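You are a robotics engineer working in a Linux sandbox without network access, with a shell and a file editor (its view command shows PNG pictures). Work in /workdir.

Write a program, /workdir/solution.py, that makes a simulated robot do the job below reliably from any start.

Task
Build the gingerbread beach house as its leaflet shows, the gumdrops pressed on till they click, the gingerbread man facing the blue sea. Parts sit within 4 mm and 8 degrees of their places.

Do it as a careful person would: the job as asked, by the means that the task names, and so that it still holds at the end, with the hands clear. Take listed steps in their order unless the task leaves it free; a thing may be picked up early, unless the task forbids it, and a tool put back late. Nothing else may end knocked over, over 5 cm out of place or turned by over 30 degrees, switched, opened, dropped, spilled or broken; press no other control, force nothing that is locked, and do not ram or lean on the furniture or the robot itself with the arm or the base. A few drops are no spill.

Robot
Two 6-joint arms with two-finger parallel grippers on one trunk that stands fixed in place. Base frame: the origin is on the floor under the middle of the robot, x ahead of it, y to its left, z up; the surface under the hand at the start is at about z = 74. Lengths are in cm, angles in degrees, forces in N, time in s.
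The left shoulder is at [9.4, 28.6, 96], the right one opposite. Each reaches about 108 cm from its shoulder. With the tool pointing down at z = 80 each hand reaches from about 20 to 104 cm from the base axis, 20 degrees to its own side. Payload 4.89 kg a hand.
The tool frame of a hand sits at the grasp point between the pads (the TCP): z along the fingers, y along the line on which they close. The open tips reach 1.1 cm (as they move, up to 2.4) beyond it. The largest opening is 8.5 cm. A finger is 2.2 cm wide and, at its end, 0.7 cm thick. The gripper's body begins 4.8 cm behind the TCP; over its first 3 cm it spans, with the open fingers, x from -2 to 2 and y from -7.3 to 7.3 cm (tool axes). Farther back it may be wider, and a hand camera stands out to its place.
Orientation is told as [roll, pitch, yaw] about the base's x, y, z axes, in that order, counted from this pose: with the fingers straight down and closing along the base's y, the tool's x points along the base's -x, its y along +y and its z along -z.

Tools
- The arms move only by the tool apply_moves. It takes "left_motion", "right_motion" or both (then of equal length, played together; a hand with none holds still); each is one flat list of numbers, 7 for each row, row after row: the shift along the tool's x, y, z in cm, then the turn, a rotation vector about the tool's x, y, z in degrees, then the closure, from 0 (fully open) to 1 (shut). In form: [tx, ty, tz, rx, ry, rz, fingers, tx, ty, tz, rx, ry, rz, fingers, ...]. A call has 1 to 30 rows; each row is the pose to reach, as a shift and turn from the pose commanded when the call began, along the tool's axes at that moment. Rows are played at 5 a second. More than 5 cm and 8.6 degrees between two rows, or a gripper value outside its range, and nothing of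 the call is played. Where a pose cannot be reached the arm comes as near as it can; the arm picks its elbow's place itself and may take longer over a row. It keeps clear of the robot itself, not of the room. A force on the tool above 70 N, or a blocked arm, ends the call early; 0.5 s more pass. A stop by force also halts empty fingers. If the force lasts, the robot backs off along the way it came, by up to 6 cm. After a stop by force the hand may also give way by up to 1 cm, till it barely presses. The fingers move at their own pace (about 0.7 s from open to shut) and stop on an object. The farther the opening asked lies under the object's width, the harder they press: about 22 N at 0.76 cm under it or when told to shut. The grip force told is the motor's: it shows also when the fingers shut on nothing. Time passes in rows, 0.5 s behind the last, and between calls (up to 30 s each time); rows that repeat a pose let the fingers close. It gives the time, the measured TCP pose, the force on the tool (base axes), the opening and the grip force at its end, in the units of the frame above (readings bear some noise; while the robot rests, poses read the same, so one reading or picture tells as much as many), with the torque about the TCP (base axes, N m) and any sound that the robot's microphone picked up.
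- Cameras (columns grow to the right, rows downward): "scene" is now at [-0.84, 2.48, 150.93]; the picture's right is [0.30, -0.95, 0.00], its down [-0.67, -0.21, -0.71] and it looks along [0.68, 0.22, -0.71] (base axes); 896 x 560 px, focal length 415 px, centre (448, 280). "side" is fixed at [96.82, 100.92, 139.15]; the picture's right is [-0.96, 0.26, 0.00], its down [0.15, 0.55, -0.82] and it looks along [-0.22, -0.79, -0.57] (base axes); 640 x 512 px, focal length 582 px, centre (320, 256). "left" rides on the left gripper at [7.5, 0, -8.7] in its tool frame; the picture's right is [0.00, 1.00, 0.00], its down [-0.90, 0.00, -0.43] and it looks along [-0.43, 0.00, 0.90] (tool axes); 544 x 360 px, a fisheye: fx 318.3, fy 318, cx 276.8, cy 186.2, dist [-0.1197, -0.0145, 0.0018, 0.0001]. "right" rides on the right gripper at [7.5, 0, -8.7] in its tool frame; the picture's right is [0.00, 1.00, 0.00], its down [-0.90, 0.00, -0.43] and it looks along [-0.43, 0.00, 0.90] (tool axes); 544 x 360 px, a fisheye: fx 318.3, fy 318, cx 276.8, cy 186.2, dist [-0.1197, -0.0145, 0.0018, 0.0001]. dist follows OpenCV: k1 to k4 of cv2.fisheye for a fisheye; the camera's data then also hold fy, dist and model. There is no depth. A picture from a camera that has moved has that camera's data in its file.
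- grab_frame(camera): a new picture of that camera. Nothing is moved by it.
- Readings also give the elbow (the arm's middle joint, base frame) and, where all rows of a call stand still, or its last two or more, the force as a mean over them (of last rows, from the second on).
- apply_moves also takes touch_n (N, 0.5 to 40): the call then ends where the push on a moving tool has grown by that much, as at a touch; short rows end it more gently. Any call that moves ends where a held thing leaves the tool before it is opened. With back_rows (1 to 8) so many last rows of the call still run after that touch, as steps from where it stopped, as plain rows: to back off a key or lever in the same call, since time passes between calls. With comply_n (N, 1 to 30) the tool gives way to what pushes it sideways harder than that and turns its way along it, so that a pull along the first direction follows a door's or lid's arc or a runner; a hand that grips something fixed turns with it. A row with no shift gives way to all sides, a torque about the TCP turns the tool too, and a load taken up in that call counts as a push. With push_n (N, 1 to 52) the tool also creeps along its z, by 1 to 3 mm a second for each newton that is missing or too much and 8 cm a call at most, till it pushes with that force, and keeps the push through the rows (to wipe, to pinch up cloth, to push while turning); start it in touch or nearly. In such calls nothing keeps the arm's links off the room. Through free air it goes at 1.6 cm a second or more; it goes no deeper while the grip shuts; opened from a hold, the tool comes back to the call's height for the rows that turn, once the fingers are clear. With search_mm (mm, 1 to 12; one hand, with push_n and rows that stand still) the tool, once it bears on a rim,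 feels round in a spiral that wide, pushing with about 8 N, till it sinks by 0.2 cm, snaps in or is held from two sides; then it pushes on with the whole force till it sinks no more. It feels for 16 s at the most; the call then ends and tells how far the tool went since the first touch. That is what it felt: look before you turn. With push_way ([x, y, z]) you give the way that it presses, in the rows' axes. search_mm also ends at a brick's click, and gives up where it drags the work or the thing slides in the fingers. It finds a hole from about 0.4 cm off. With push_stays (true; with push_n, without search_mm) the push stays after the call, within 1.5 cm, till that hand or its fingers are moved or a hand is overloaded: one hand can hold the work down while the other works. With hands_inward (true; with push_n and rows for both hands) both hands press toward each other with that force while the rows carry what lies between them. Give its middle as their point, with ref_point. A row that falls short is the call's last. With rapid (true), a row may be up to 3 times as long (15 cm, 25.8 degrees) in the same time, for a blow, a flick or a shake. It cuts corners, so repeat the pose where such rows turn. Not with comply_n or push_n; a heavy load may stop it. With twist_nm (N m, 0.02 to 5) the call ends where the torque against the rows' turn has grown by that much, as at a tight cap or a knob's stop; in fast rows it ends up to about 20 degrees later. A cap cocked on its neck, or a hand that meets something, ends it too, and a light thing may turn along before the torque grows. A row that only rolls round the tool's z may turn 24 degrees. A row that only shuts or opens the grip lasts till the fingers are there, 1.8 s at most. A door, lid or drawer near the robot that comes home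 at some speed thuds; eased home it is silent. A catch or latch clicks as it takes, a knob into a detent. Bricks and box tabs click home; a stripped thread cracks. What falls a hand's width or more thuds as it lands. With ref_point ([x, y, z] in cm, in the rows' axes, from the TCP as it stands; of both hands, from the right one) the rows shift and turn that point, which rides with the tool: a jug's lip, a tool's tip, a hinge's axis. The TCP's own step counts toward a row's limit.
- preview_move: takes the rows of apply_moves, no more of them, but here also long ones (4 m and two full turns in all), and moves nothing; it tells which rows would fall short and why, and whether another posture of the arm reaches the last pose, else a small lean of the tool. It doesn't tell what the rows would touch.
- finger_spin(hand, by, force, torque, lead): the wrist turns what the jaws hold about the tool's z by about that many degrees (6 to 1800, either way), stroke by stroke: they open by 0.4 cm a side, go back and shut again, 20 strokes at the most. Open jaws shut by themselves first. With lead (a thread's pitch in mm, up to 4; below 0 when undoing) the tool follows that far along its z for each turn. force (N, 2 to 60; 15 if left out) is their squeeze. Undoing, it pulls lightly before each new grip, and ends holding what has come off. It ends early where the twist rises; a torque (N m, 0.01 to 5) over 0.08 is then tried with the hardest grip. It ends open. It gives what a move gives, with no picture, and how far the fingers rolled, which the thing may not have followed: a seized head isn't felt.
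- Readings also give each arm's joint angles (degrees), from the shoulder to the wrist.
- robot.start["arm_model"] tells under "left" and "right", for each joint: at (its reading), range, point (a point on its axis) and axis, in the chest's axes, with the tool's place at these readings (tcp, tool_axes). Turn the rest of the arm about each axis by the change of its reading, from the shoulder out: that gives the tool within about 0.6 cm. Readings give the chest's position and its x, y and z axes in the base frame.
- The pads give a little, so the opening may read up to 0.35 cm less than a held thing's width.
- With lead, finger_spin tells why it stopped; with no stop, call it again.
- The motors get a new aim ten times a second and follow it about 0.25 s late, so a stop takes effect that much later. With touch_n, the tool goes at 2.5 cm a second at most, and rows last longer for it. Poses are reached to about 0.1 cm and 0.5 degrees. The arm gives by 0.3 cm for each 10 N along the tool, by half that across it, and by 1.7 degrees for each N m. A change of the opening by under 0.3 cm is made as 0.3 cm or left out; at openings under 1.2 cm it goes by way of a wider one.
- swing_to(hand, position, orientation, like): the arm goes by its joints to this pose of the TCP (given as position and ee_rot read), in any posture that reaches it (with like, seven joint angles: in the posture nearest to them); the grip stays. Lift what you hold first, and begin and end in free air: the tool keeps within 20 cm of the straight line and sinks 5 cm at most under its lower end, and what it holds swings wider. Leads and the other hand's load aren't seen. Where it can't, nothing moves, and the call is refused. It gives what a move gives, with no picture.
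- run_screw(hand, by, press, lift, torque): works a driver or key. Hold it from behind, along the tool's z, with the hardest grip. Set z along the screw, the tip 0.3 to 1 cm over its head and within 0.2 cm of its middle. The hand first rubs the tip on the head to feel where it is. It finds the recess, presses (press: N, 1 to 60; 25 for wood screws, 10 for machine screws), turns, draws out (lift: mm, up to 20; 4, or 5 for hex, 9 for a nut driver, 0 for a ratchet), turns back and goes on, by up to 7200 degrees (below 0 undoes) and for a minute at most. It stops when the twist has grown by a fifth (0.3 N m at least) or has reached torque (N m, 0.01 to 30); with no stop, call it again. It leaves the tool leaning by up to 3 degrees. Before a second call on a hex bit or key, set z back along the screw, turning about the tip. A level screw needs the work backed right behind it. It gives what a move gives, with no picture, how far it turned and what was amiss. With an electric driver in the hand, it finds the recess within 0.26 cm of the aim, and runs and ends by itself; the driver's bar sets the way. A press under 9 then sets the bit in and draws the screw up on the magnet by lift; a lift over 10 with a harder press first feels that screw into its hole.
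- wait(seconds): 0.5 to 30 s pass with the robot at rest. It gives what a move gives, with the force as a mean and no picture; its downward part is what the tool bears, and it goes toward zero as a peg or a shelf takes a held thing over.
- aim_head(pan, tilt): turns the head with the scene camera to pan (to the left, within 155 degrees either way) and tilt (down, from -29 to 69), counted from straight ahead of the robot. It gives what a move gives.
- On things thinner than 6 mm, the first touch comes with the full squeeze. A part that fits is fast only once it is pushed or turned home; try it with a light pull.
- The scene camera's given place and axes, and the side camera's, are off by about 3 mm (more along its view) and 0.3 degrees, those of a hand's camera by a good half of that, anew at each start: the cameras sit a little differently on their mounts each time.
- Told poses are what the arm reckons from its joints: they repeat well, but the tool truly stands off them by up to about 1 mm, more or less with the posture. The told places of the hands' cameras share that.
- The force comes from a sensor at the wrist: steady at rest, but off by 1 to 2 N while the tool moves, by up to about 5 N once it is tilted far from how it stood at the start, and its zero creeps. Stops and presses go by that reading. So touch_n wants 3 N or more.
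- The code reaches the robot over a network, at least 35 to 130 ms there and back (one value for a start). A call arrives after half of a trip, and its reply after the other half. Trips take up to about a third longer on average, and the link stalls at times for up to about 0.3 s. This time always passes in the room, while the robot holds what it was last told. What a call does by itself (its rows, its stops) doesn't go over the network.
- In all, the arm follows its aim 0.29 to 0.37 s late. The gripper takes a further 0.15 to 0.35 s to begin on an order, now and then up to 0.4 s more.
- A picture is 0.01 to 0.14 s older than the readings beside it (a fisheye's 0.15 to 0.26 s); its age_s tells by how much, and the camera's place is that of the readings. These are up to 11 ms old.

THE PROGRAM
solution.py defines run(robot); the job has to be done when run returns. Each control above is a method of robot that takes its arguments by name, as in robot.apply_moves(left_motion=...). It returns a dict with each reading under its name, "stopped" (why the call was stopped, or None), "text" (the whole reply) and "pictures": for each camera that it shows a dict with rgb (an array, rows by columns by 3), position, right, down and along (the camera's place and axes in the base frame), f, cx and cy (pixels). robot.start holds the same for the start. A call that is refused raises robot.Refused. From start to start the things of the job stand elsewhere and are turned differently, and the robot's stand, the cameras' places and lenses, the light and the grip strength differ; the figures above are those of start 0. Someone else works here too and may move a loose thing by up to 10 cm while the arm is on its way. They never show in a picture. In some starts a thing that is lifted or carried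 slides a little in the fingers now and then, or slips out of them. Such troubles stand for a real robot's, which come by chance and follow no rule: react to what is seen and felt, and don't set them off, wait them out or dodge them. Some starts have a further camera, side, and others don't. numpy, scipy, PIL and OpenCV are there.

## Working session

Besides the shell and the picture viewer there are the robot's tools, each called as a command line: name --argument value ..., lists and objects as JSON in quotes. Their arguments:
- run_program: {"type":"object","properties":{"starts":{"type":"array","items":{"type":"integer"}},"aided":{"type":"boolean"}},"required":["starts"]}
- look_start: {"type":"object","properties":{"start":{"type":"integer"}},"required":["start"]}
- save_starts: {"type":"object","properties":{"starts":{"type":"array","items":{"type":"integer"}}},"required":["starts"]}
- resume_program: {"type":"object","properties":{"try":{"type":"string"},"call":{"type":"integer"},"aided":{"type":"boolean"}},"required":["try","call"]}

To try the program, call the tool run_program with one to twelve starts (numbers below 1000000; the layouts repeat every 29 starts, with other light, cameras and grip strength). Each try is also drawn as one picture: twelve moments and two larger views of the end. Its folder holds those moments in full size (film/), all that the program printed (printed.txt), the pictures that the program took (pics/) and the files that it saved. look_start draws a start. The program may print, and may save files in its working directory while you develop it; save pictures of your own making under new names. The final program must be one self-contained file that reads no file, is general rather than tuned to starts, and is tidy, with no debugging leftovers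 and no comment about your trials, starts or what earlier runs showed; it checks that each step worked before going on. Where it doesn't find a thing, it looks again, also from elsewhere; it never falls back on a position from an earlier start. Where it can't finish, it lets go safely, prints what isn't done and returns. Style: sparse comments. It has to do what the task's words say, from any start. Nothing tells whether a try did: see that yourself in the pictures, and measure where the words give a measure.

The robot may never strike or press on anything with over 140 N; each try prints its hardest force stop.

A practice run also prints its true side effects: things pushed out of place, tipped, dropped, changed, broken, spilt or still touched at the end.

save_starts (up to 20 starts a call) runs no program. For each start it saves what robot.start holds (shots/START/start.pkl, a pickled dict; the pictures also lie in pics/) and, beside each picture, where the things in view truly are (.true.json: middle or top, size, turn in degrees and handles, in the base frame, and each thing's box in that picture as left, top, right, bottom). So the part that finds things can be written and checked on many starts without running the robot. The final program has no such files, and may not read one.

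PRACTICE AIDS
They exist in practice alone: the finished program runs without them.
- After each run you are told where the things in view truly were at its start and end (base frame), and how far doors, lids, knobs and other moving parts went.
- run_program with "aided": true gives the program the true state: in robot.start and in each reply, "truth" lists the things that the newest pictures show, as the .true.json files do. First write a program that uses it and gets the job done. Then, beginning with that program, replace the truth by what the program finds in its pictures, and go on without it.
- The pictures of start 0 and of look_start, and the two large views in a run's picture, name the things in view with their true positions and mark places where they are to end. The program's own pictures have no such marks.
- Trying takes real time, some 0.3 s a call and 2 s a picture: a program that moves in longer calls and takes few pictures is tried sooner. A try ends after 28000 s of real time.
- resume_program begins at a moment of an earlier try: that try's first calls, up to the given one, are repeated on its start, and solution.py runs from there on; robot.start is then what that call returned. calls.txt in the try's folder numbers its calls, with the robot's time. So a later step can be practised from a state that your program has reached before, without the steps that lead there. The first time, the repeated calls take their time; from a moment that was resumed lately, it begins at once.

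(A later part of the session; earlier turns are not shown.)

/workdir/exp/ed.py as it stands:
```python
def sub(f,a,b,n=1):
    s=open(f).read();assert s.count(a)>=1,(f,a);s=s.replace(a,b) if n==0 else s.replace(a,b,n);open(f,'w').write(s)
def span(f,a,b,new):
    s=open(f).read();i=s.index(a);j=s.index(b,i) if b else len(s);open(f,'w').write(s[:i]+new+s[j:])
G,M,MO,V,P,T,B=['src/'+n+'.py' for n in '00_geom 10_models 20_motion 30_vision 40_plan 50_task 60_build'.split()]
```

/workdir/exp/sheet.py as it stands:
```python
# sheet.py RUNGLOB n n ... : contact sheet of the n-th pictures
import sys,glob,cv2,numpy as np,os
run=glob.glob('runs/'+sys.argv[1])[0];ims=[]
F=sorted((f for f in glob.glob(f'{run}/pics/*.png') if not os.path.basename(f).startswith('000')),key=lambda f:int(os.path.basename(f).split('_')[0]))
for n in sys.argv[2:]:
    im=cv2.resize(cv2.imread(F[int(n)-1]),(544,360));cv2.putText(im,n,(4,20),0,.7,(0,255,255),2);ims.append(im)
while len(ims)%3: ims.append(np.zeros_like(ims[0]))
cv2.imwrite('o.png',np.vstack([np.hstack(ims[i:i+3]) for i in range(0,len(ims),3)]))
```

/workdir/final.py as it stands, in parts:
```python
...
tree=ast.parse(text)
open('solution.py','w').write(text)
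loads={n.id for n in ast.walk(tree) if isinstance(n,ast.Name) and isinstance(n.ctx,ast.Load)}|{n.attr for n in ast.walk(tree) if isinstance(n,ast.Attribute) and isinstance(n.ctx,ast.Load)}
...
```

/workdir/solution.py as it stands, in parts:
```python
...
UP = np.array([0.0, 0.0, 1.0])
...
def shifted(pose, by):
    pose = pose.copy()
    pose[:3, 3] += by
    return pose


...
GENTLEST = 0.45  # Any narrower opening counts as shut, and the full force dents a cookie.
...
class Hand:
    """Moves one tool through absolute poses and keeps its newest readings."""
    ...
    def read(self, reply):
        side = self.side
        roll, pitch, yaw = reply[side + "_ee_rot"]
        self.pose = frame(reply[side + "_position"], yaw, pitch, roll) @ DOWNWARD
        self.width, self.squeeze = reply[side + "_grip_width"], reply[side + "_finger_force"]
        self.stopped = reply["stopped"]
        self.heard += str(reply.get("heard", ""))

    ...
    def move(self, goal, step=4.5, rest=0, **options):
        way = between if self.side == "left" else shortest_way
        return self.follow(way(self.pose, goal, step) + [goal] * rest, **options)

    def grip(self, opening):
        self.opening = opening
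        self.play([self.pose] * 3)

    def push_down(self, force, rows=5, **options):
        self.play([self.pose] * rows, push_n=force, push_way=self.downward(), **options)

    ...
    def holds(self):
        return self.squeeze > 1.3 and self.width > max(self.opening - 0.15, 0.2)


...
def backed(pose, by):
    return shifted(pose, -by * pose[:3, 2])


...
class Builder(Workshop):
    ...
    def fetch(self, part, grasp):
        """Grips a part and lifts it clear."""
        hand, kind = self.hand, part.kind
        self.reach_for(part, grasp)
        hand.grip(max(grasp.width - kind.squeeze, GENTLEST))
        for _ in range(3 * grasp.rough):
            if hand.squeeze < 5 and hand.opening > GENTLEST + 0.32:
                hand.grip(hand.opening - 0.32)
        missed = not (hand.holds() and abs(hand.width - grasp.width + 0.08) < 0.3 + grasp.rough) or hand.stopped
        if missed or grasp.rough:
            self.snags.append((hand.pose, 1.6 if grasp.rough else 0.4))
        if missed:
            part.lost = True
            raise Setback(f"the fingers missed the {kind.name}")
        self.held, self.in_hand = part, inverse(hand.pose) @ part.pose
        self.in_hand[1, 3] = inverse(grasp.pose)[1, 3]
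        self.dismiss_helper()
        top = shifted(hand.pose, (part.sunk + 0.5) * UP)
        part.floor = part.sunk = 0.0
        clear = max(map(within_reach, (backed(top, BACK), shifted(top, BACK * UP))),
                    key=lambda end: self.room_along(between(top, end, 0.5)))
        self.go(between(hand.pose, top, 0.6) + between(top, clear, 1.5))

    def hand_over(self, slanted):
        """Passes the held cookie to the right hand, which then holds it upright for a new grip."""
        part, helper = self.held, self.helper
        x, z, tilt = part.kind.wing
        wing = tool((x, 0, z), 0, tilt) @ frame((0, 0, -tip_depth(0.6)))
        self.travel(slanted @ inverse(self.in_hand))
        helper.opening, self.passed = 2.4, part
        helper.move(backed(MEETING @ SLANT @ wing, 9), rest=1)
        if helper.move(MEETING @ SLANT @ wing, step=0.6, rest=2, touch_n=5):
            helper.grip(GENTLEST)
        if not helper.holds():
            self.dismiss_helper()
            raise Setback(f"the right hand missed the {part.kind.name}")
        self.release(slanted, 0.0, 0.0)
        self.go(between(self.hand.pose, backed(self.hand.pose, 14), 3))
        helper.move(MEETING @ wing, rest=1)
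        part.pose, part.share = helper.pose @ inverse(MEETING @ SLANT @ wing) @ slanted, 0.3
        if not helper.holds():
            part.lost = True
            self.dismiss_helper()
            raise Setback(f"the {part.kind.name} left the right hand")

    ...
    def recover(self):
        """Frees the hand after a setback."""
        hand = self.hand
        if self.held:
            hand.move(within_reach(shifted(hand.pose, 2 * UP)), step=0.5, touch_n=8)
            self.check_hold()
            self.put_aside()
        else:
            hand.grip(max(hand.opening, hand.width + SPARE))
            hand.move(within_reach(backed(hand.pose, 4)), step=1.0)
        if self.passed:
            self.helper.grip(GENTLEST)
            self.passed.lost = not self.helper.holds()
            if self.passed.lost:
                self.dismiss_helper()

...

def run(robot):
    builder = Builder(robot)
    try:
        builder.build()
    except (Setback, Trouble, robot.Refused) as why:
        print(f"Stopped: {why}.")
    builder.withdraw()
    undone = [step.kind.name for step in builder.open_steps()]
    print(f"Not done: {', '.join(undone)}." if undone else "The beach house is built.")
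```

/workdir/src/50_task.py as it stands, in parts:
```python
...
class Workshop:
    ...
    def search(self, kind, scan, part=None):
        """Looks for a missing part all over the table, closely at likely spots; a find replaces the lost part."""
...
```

View /workdir/o1.png

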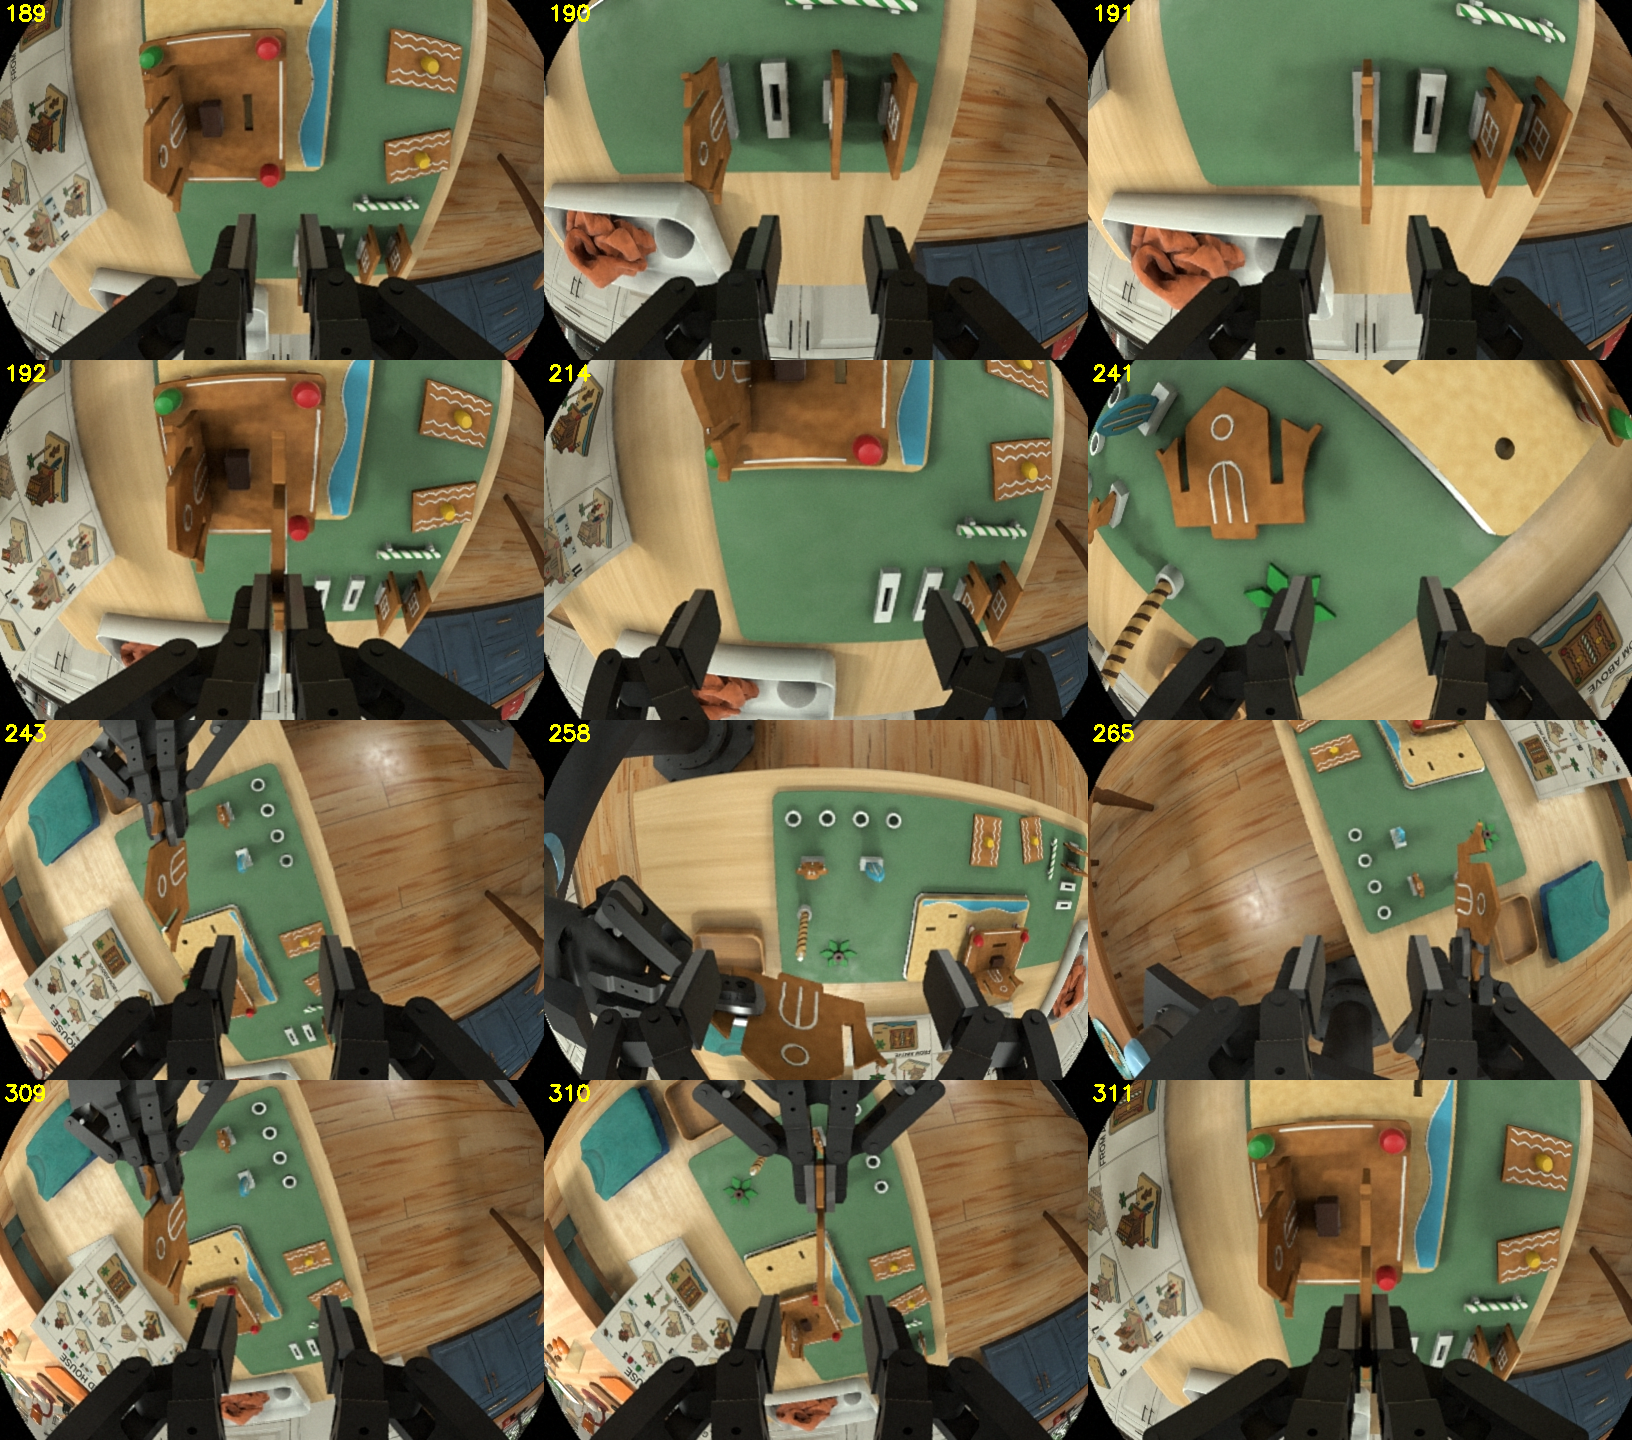

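View /workdir/o.png

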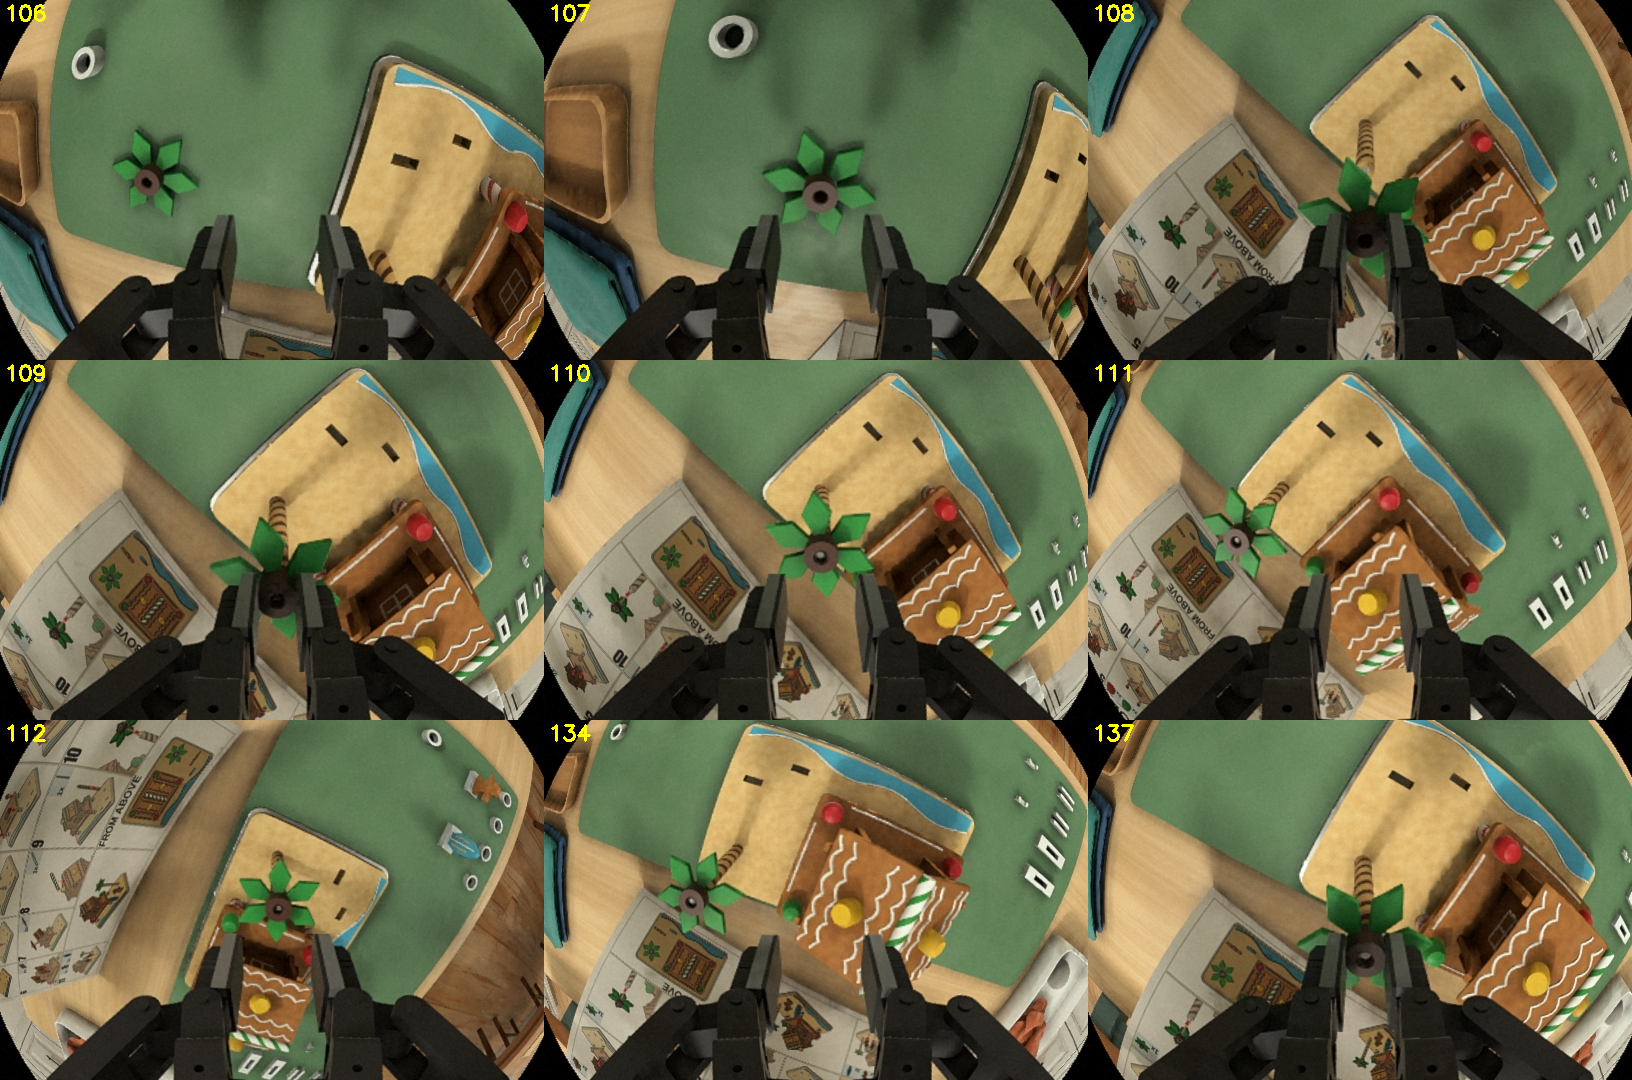

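```bash
cd /workdir && python3 exp/sheet.py '046*281' 194 244 266 288 310 311 && F=$(ls runs/046_start281/pics | grep left.png | sort -n | sed -n '244p;266p;288p;310p;192p;194p'); echo $F; grep -n grab_frame runs/046_start281/calls.txt | sed -n '192,194p;243,245p;265,267p;309,311p'
```

```text
575_left.png 628_left.png 753_left.png 805_left.png 856_left.png 907_left.png
528:528 929.5 s grab_frame
553:553 994.6 s grab_frame
579:579 1063.3 s grab_frame
698:698 1275.0 s grab_frame
700:700 1276.8 s grab_frame
708:708 1293.5 s grab_frame
749:749 1358.2 s grab_frame
751:751 1360.0 s grab_frame
759:759 1374.1 s grab_frame
849:849 1514.3 s grab_frame
851:851 1516.1 s grab_frame
860:860 1533.7 s grab_frame
```

View /workdir/o.png

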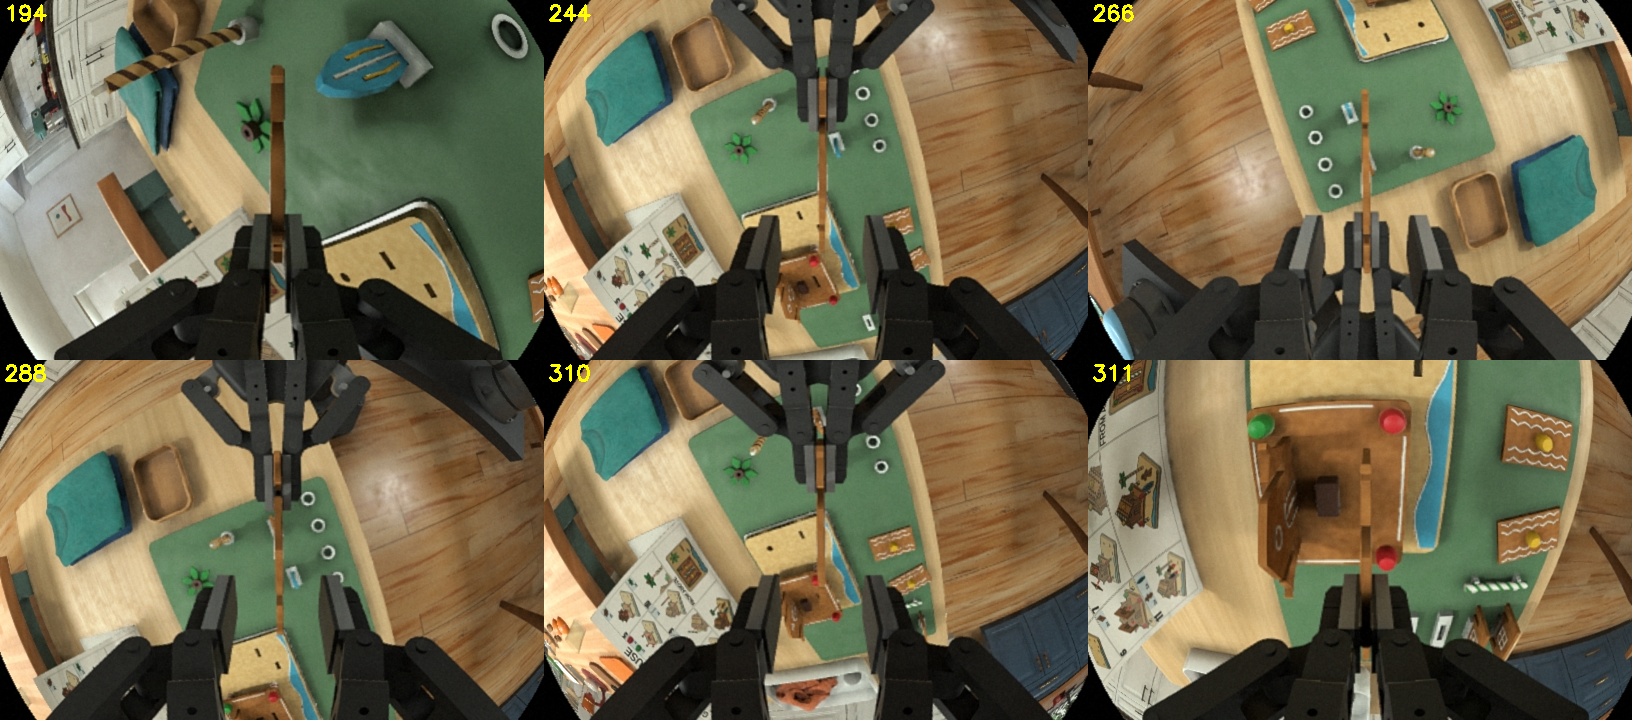

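```bash
cd /workdir && sed -n 690,710p runs/046_start281/calls.txt && python3 - <<'E'
s=open('final_v2.py').read()
s=s[:s.index('def run(robot):')]+'''def run(robot):
    def show(tag, r):
        print(tag, {k: r[k] for k in ("left_grip_width", "left_finger_force", "right_grip_width", "right_finger_force", "left_force", "right_force", "stopped")})
    show("start", robot.start)
    hand = Hand(robot, "left")
    for opening in (0.45, 0.45, 1.8, 0.45):
        hand.grip(opening)
        print(opening, hand.width, hand.squeeze, hand.stopped, hand.holds())
        show("wait", robot.wait(seconds=1))
'''
open('solution.py','w').write(s)
E
```

```text
690 1259.9 s apply_moves
691 1261.8 s apply_moves
692 1263.1 s apply_moves
693 1264.9 s apply_moves
694 1266.6 s apply_moves
695 1268.3 s apply_moves
696 1270.6 s apply_moves
697 1275.0 s apply_moves
698 1275.0 s grab_frame
699 1276.8 s apply_moves
700 1276.8 s grab_frame
701 1278.3 s apply_moves
702 1280.8 s apply_moves
703 1282.5 s apply_moves
704 1284.2 s apply_moves
705 1285.7 s apply_moves
706 1287.0 s apply_moves
707 1293.5 s apply_moves
708 1293.5 s grab_frame
709 1297.4 s apply_moves
710 1297.4 s grab_frame
```

resume_program --try "046_start281" --call 702

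```text
start 281: the program ran to its end; ended at 1293 s after 8 calls; force stops 0; side effects: gb gable is still touched; picture: runs/047_start281/film.png
truly, at the start (base frame, cm): candy stilt middle [59.9, 22.8, 77.9], turned -135.0 degrees; candy stilt middle [56.5, 19.4, 77.9], turned -135.0 degrees; candy stilt middle [53.1, 16.1, 77.9], turned -135.0 degrees; candy stilt middle [49.7, 12.7, 77.9], turned -135.0 degrees; gingerbread deck middle [107.7, 36.0, 76.0], turned -136.0 degrees; gingerbread gable middle [100.5, 44.5, 79.8], turned -135.0 degrees; gingerbread wall middle [94.0, 51.0, 77.6], turned -135.0 degrees; gingerbread roof middle [80.2, 42.7, 75.8], turned 61.0 degrees; gingerbread gable middle [97.2, 47.7, 79.8], turned -135.0 degrees; gingerbread wall middle [90.7, 54.2, 77.6], turned -135.0 degrees; gingerbread roof middle [73.3, 33.4, 75.8], turned 46.0 degrees; ridge candy middle [87.1, 45.5, 76.2], turned -135.0 degrees; palm trunk middle [61.3, 3.0, 81.6], turned -135.0 degrees; palm top middle [70.9, 1.3, 75.6], turned -17.0 degrees; cookie surfboard middle [62.6, 15.9, 78.6], turned -135.0 degrees; gingerbread man middle [56.4, 9.8, 78.3], turned -135.0 degrees
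truly, at the end (base frame, cm): candy stilt middle [83.3, 21.5, 78.3], turned -122.0 degrees; candy stilt middle [91.3, 29.5, 78.3], turned -135.0 degrees; candy stilt middle [89.7, 15.1, 78.3], turned -138.0 degrees; candy stilt middle [97.7, 23.2, 78.3], turned -122.0 degrees; gingerbread deck middle [90.5, 22.3, 80.8], turned -134.0 degrees; gingerbread gable middle [55.9, 10.0, 107.9], turned 25.0 degrees; gingerbread wall middle [94.0, 51.0, 77.6], turned -135.0 degrees; gingerbread roof middle [80.2, 42.7, 75.8], turned 61.0 degrees; gingerbread gable middle [92.5, 20.3, 84.2], turned -134.0 degrees; gingerbread wall middle [90.7, 54.2, 77.6], turned -135.0 degrees; gingerbread roof middle [73.3, 33.4, 75.8], turned 46.0 degrees; ridge candy middle [87.1, 45.5, 76.2], turned -135.0 degrees; palm trunk middle [61.3, 3.0, 81.6], turned -135.0 degrees; palm top middle [70.9, 1.3, 75.6], turned -16.0 degrees; cookie surfboard middle [62.6, 15.9, 78.6], turned -135.0 degrees; gingerbread man middle [56.4, 9.8, 78.3], turned -135.0 degrees
start {'left_grip_width': 1.8, 'left_finger_force': 0.0, 'right_grip_width': 0.41, 'right_finger_force': 32.1, 'left_force': [-0.5, -0.5, 0.7], 'right_force': [1.7, 2.9, -1.2], 'stopped': None}
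0.45 0.44 1.0 None False
wait {'left_grip_width': 0.44, 'left_finger_force': 0.3, 'right_grip_width': 0.41, 'right_finger_force': 31.6, 'left_force': [-0.5, -0.9, 1.1], 'right_force': [1.4, 3.4, -1.5], 'stopped': None}
0.45 0.44 0.2 None False
wait {'left_grip_width': 0.44, 'left_finger_force': 0.4, 'right_grip_width': 0.41, 'right_finger_force': 32.2, 'left_force': [-0.3, -0.6, 0.6], 'right_force': [1.5, 3.4, -1.4], 'stopped': None}
1.8 1.84 0.1 None False
wait {'left_grip_width': 1.84, 'left_finger_force': 0.0, 'right_grip_width': 0.41, 'right_finger_force': 31.5, 'left_force': [-0.6, -0.1, 0.5], 'right_force': [1.6, 2.9, -1.5], 'stopped': None}
0.45 0.53 0.1 None False
wait {'left_grip_width': 0.53, 'left_finger_force': 0.0, 'right_grip_width': 0.41, 'right_finger_force': 31.5, 'left_force': [-0.5, -0.1, 0.8], 'right_force': [1.6, 2.8, -1.4], 'stopped': None}
```

```bash
cd /workdir && cp final_v2.py solution.py
```

```text
(no output)
```

```bash
cd /workdir && cat exp/log.py | head -40; grep -n "log(" src/60_build.py | head -40; grep -h "gripped\|grip " runs/042_start261/printed.txt | head -30
```

```text
import time,traceback
LOG=open('log.txt','w')
def fmt(x):
    if isinstance(x,(list,tuple)) and x and all(isinstance(a,(float,np.floating)) for a in x): x=np.array(x)
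    return str((np.round(x,2)+0.).tolist()).replace(' ','') if isinstance(x,(np.ndarray,np.floating,float)) else str(x)
def log(*a):
    LOG.write(' '.join(map(fmt,a))+'\n');LOG.flush()
log.watch=None
def kit(u,v,z):
    k=np.sqrt(.5);return np.array([80-k*u+k*v,25-k*u-k*v,z])
def unkit(X):
    k=np.sqrt(.5);X=np.asarray(X,float);return np.stack([-k*(X[...,0]-80)-k*(X[...,1]-25),k*(X[...,0]-80)-k*(X[...,1]-25),X[...,2]],-1)
class Spy:
    def __init__(s,r):
        s.r=r;s.start=r.start;s.Refused=r.Refused;s.n=0;s.truth=r.start.get('truth',[]);s.t0=time.time();s.pics=0
    def __getattr__(s,k):
        def f(**kw):
            o=getattr(s.r,k)(**kw);s.n+=1
            T=o.get('truth') or []
            if T: s.truth=T
            if k=='grab_frame':
                s.pics+=1;log(f'  #{s.n} pic',kw['camera'],s.pics);return o
            side='right' if 'right_motion' in kw else 'left'
            rows=len(kw.get(side+'_motion',[]))//7;x=''
            if log.watch and T:
                roll,pitch,yaw=o[side+'_ee_rot'];P=frame(o[side+'_position'],yaw,pitch,roll)@DOWNWARD
                C=[t for t in T if log.watch.split()[-1] in t['name']]
                if C:
                    t=min(C,key=lambda t:np.linalg.norm(t['centre']-P[:3,3]));x=f"held {fmt(apply(inverse(P),t['centre']))} y{t['yaw']-round(yaw):.0f} t{t['tilt']}"
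            st=o['stopped'] or ''
            st='TOUCH'+st.split()[3] if 'changed by as much' in st else st[:90]
            log(f'  #{s.n} t{o["clock"]:.0f}/{time.time()-s.t0:.0f}',side[0]*(side=='right')+str(rows),''.join(f'{a[0]}{b}' for a,b in kw.items() if 'motion' not in a and a!='push_way'),unkit(o[side+'_position']),'F',np.round(o.get(side+'_mean force',o[side+'_force']),1),'w',o[side+'_grip_width'],o[side+'_finger_force'],st,'HEARD '+str(o['heard']) if 'heard' in o else '',x)
            return o
        return f
_search=Builder.search
def _search2(self,kind,scan,part=None):
    import pickle
    n=self.robot.pics
    pickle.dump(([(p.kind.name,p.pose,p.share,p.floor,p.lost,STEPS.index(p.step) if p.step else None,p.home) for p in self.parts],self.fixed,self.mat,self.clutter,self.table,self.board,self.fix,self.balance,self.snags),open(f'state{n}.pkl','wb'))
    log('SEARCH',kind.name,n);t=time.time()
73:        log('relook', share, agreement(kind, pose, views[-1], part.floor), part.share, pose[:3, 3] - part.pose[:3, 3], rotation_vector(pose @ inverse(part.pose)))
89:        log('at grasp', (goal - hand.pose)[:3, 3])
118:        log('lift', (clear - top)[:3, 3], self.room_along(between(top, clear, 0.5)))
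160:            log('in hand', share, (inverse(carried) @ pose - self.in_hand)[:3, 3], rotation_vector(inverse(carried) @ pose @ inverse(self.in_hand)))
169:        log('twisted', share, error)
189:            log('short', (along, across), short(), (hand.pose - seat)[:2, 3])
194:                log('short', 'pushed', short(), (hand.pose - seat)[:2, 3])
274:        log('pressed', high, hand.heard)
291:                log('\nSTEP drag', tool_angles(deck.pose @ grasp.pose), grasp.width, shift)
309:        log('placed', part.share, off @ self.board[:3, :3], rotation_vector(pose @ inverse(place)) @ self.board[:3, :3], held_still)
376:                log('\nSTEP rearrange', part.kind.name, unkit(part.middle()), unkit(place[:3, 3]), tool_angles(part.pose @ grasp.pose), tool_angles(place @ grasp.pose), grasp.drawback, grasp.width, len(extra))
419:        log('\nSTEP', kind.name, cost, unkit(part.pose[:3, 3]), tool_angles(part.pose @ grasp.pose), tool_angles(place @ grasp.pose), grasp.drawback)
426:            log('board again', share, (board @ inverse(self.board) @ place - place)[:3, 3])
477:                log('SETBACK', why)
489:                log('review', part.kind.name)
494:                    log('SETBACK', why)
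529:        log('TROUBLE', why)
```

```bash
cd /workdir && ls runs/042_start261 && python3 - <<'E'
import glob,re,collections
res=collections.defaultdict(list)
for f in sorted(glob.glob('runs/04[1-5]_start*/log.txt')):
    L=open(f).read().split('\n');kind=None
    for i,l in enumerate(L):
        if l.startswith('STEP'): kind=l.split()[1] if l.split()[1]!='rearrange' else 're-'+l.split()[2]
        if l.startswith('at grasp') and kind in('gable','wall','gingerbread','surfboard'):
            m=re.search(r' w (\S+) (\S+)',L[i+1])
            if m: res[kind].append((float(m[2]),float(m[1])))
        m=re.search(r' r3 .* w (0\.\d+) (\S+)',l)
        if m: res['right'].append((float(m[2]),float(m[1])))
for k,v in res.items(): print(k,len(v),sorted(v))
E
```

```text
calls.txt
film
film.png
log.txt
pics
printed.txt
solution.py
gable 50 [(2.3, 0.61), (3.0, 0.59), (3.5, 0.53), (3.6, 0.59), (4.0, 0.59), (4.0, 0.61), (4.1, 0.56), (4.1, 0.59), (4.3, 0.61), (4.4, 0.53), (4.4, 0.59), (4.5, 0.53), (4.5, 0.55), (4.7, 0.56), (4.7, 0.59), (4.8, 0.56), (4.8, 0.57), (4.8, 0.59), (4.9, 0.55), (5.0, 0.59), (5.1, 0.56), (5.2, 0.56), (5.3, 0.56), (5.5, 0.55), (5.5, 0.59), (5.6, 0.56), (5.6, 0.59), (5.7, 0.6), (6.2, 0.56), (6.2, 0.6), (6.4, 0.56), (6.4, 0.57), (6.4, 0.6), (6.5, 0.57), (6.6, 0.56), (6.7, 0.57), (7.0, 0.56), (7.4, 0.56), (7.5, 0.57), (7.5, 0.57), (7.9, 0.56), (8.0, 0.56), (8.9, 0.57), (18.2, 1.16), (20.5, 1.16), (21.3, 0.57), (22.9, 0.47), (25.8, 0.51), (26.3, 0.47), (32.6, 0.48)]
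wall 40 [(2.3, 0.61), (2.9, 0.61), (3.4, 0.57), (3.7, 0.56), (3.7, 0.61), (4.2, 0.59), (4.3, 0.56), (4.4, 0.59), (4.4, 0.61), (4.7, 0.59), (4.7, 0.61), (4.8, 0.59), (4.9, 0.55), (5.0, 0.59), (5.0, 0.59), (5.0, 0.6), (5.2, 0.56), (5.2, 0.56), (5.3, 0.56), (5.4, 0.59), (5.5, 0.56), (5.5, 0.56), (5.6, 0.56), (6.2, 0.56), (6.3, 0.56), (6.3, 0.56), (6.4, 0.56), (6.7, 0.57), (6.8, 0.56), (6.8, 0.57), (7.1, 0.57), (7.3, 0.56), (7.4, 0.56), (7.8, 0.57), (8.1, 0.56), (21.8, 0.53), (26.9, 0.43), (36.9, 0.48), (37.9, 0.39), (38.8, 0.38)]
gingerbread 35 [(3.3, 0.61), (3.5, 0.56), (3.7, 0.61), (3.8, 0.53), (4.3, 0.45), (4.3, 0.53), (4.8, 0.53), (4.8, 0.53), (4.8, 0.61), (4.9, 0.6), (5.0, 0.53), (5.0, 0.55), (5.0, 0.56), (5.0, 0.59), (5.1, 0.57), (5.7, 0.51), (5.9, 0.56), (6.0, 0.56), (6.0, 0.59), (6.8, 0.56), (6.8, 0.57), (9.4, 0.56), (22.2, 0.53), (22.5, 0.55), (23.9, 0.53), (24.1, 0.53), (24.2, 0.53), (24.3, 0.53), (24.4, 0.53), (24.5, 0.53), (24.5, 0.53), (27.5, 0.44), (28.1, 0.52), (36.9, 0.44), (38.6, 0.45)]
surfboard 32 [(3.1, 0.59), (3.2, 0.59), (3.5, 0.61), (3.7, 0.59), (4.2, 0.59), (4.3, 0.59), (4.3, 0.61), (4.4, 0.59), (4.7, 0.61), (5.1, 0.56), (5.4, 0.59), (5.5, 0.59), (5.5, 0.6), (5.8, 0.59), (5.8, 0.6), (6.2, 0.59), (6.3, 0.59), (6.5, 0.59), (6.6, 0.6), (6.9, 0.6), (7.1, 0.6), (7.3, 0.6), (8.0, 0.59), (23.8, 0.56), (24.2, 0.56), (24.2, 0.56), (24.3, 0.56), (24.3, 0.56), (24.3, 0.56), (24.7, 0.56), (25.7, 0.56), (38.5, 0.48)]
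right 20 [(3.1, 0.61), (4.2, 0.53), (4.2, 0.53), (4.5, 0.65), (4.9, 0.63), (5.0, 0.65), (5.1, 0.65), (5.2, 0.59), (5.2, 0.65), (5.3, 0.59), (5.3, 0.65), (5.4, 0.65), (5.7, 0.65), (5.8, 0.6), (5.8, 0.62), (6.0, 0.59), (6.7, 0.45), (7.0, 0.51), (8.6, 0.63), (24.4, 0.56)]
```

```bash
cd /workdir && PYTHONPATH=exp python3 - <<'E'
from ed import *
sub(MO, """    def push_down(self, force""", """    def pinch(self, opening):
        \"\"\"Grips; the full force is kept for a cookie too thin for the gentlest grip.\"\"\"
        self.grip(max(opening, GENTLEST))
        if self.opening == GENTLEST and not self.holds():
            self.grip(0.0)

    def push_down(self, force""")
sub(B, "hand.grip(max(grasp.width - kind.squeeze, GENTLEST))", "hand.pinch(grasp.width - kind.squeeze)")
sub(B, """touch_n=5):
            helper.grip(GENTLEST)""", """touch_n=5):
            helper.pinch(GENTLEST)""")
sub(B, "self.helper.grip(GENTLEST)", "self.helper.grip(self.helper.opening)")
E
python3 final.py && cp solution.py final_v3.py && diff final_v2.py final_v3.py; python3 - <<'E'
s=open('final_v3.py').read()
s=s[:s.index('def run(robot):')]+'''def run(robot):
    hand, helper = Hand(robot, "left"), Hand(robot, "right")
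    helper.opening = GENTLEST
    helper.grip(helper.opening)
    print("right", helper.width, helper.squeeze, helper.holds())
    hand.pinch(0.15)
    print("pinched", hand.opening, hand.width, hand.squeeze, hand.stopped, hand.holds())
    helper.grip(2.4)
    helper.move(backed(helper.pose, 9), step=1.5)
    hand.move(shifted(hand.pose, 4 * UP))
    print("lifted", hand.opening, hand.width, hand.squeeze, hand.stopped, hand.holds())
    hand.move(shifted(hand.pose, (10, 10, 0)))
    print("carried", hand.opening, hand.width, hand.squeeze, hand.stopped, hand.holds())
'''
open('solution.py','w').write(s)
E
```

```text
unused def run
undefined set()
2025 lines; longest 120 over 125: 0
503a504,509
>     def pinch(self, opening):
>         """Grips; the full force is kept for a cookie too thin for the gentlest grip."""
>         self.grip(max(opening, GENTLEST))
>         if self.opening == GENTLEST and not self.holds():
>             self.grip(0.0)
> 
1602c1608
<         hand.grip(max(grasp.width - kind.squeeze, GENTLEST))
---
>         hand.pinch(grasp.width - kind.squeeze)
1630c1636
<             helper.grip(GENTLEST)
---
>             helper.pinch(GENTLEST)
1950c1956
<             self.helper.grip(GENTLEST)
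---
>             self.helper.grip(self.helper.opening)
```

resume_program --try "046_start281" --call 702

```text
start 281: the program ran to its end; ended at 1292 s after 7 calls; force stops 0; side effects: gb gable is still touched; picture: runs/048_start281/film.png
truly, at the start (base frame, cm): candy stilt middle [59.9, 22.8, 77.9], turned -135.0 degrees; candy stilt middle [56.5, 19.4, 77.9], turned -135.0 degrees; candy stilt middle [53.1, 16.1, 77.9], turned -135.0 degrees; candy stilt middle [49.7, 12.7, 77.9], turned -135.0 degrees; gingerbread deck middle [107.7, 36.0, 76.0], turned -136.0 degrees; gingerbread gable middle [100.5, 44.5, 79.8], turned -135.0 degrees; gingerbread wall middle [94.0, 51.0, 77.6], turned -135.0 degrees; gingerbread roof middle [80.2, 42.7, 75.8], turned 61.0 degrees; gingerbread gable middle [97.2, 47.7, 79.8], turned -135.0 degrees; gingerbread wall middle [90.7, 54.2, 77.6], turned -135.0 degrees; gingerbread roof middle [73.3, 33.4, 75.8], turned 46.0 degrees; ridge candy middle [87.1, 45.5, 76.2], turned -135.0 degrees; palm trunk middle [61.3, 3.0, 81.6], turned -135.0 degrees; palm top middle [70.9, 1.3, 75.6], turned -17.0 degrees; cookie surfboard middle [62.6, 15.9, 78.6], turned -135.0 degrees; gingerbread man middle [56.4, 9.8, 78.3], turned -135.0 degrees
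truly, at the end (base frame, cm): candy stilt middle [83.3, 21.5, 78.3], turned -122.0 degrees; candy stilt middle [91.3, 29.5, 78.3], turned -135.0 degrees; candy stilt middle [89.7, 15.1, 78.3], turned -138.0 degrees; candy stilt middle [97.7, 23.2, 78.3], turned -122.0 degrees; gingerbread deck middle [90.5, 22.3, 80.8], turned -134.0 degrees; gingerbread gable middle [65.9, 20.0, 111.9], turned 25.0 degrees; gingerbread wall middle [94.0, 51.0, 77.6], turned -135.0 degrees; gingerbread roof middle [80.2, 42.7, 75.8], turned 61.0 degrees; gingerbread gable middle [92.5, 20.3, 84.2], turned -134.0 degrees; gingerbread wall middle [90.7, 54.2, 77.6], turned -135.0 degrees; gingerbread roof middle [73.3, 33.4, 75.8], turned 46.0 degrees; ridge candy middle [87.1, 45.5, 76.2], turned -135.0 degrees; palm trunk middle [61.3, 3.0, 81.6], turned -135.0 degrees; palm top middle [70.9, 1.3, 75.6], turned -16.0 degrees; cookie surfboard middle [62.6, 15.9, 78.6], turned -135.0 degrees; gingerbread man middle [56.4, 9.8, 78.3], turned -135.0 degrees
right 0.41 32.2 True
pinched 0.0 0.36 30.5 None True
lifted 0.0 0.36 30.2 None True
carried 0.0 0.36 30.1 None True
```

```bash
cd /workdir && cp final_v3.py solution.py
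```

```text
(no output)
```

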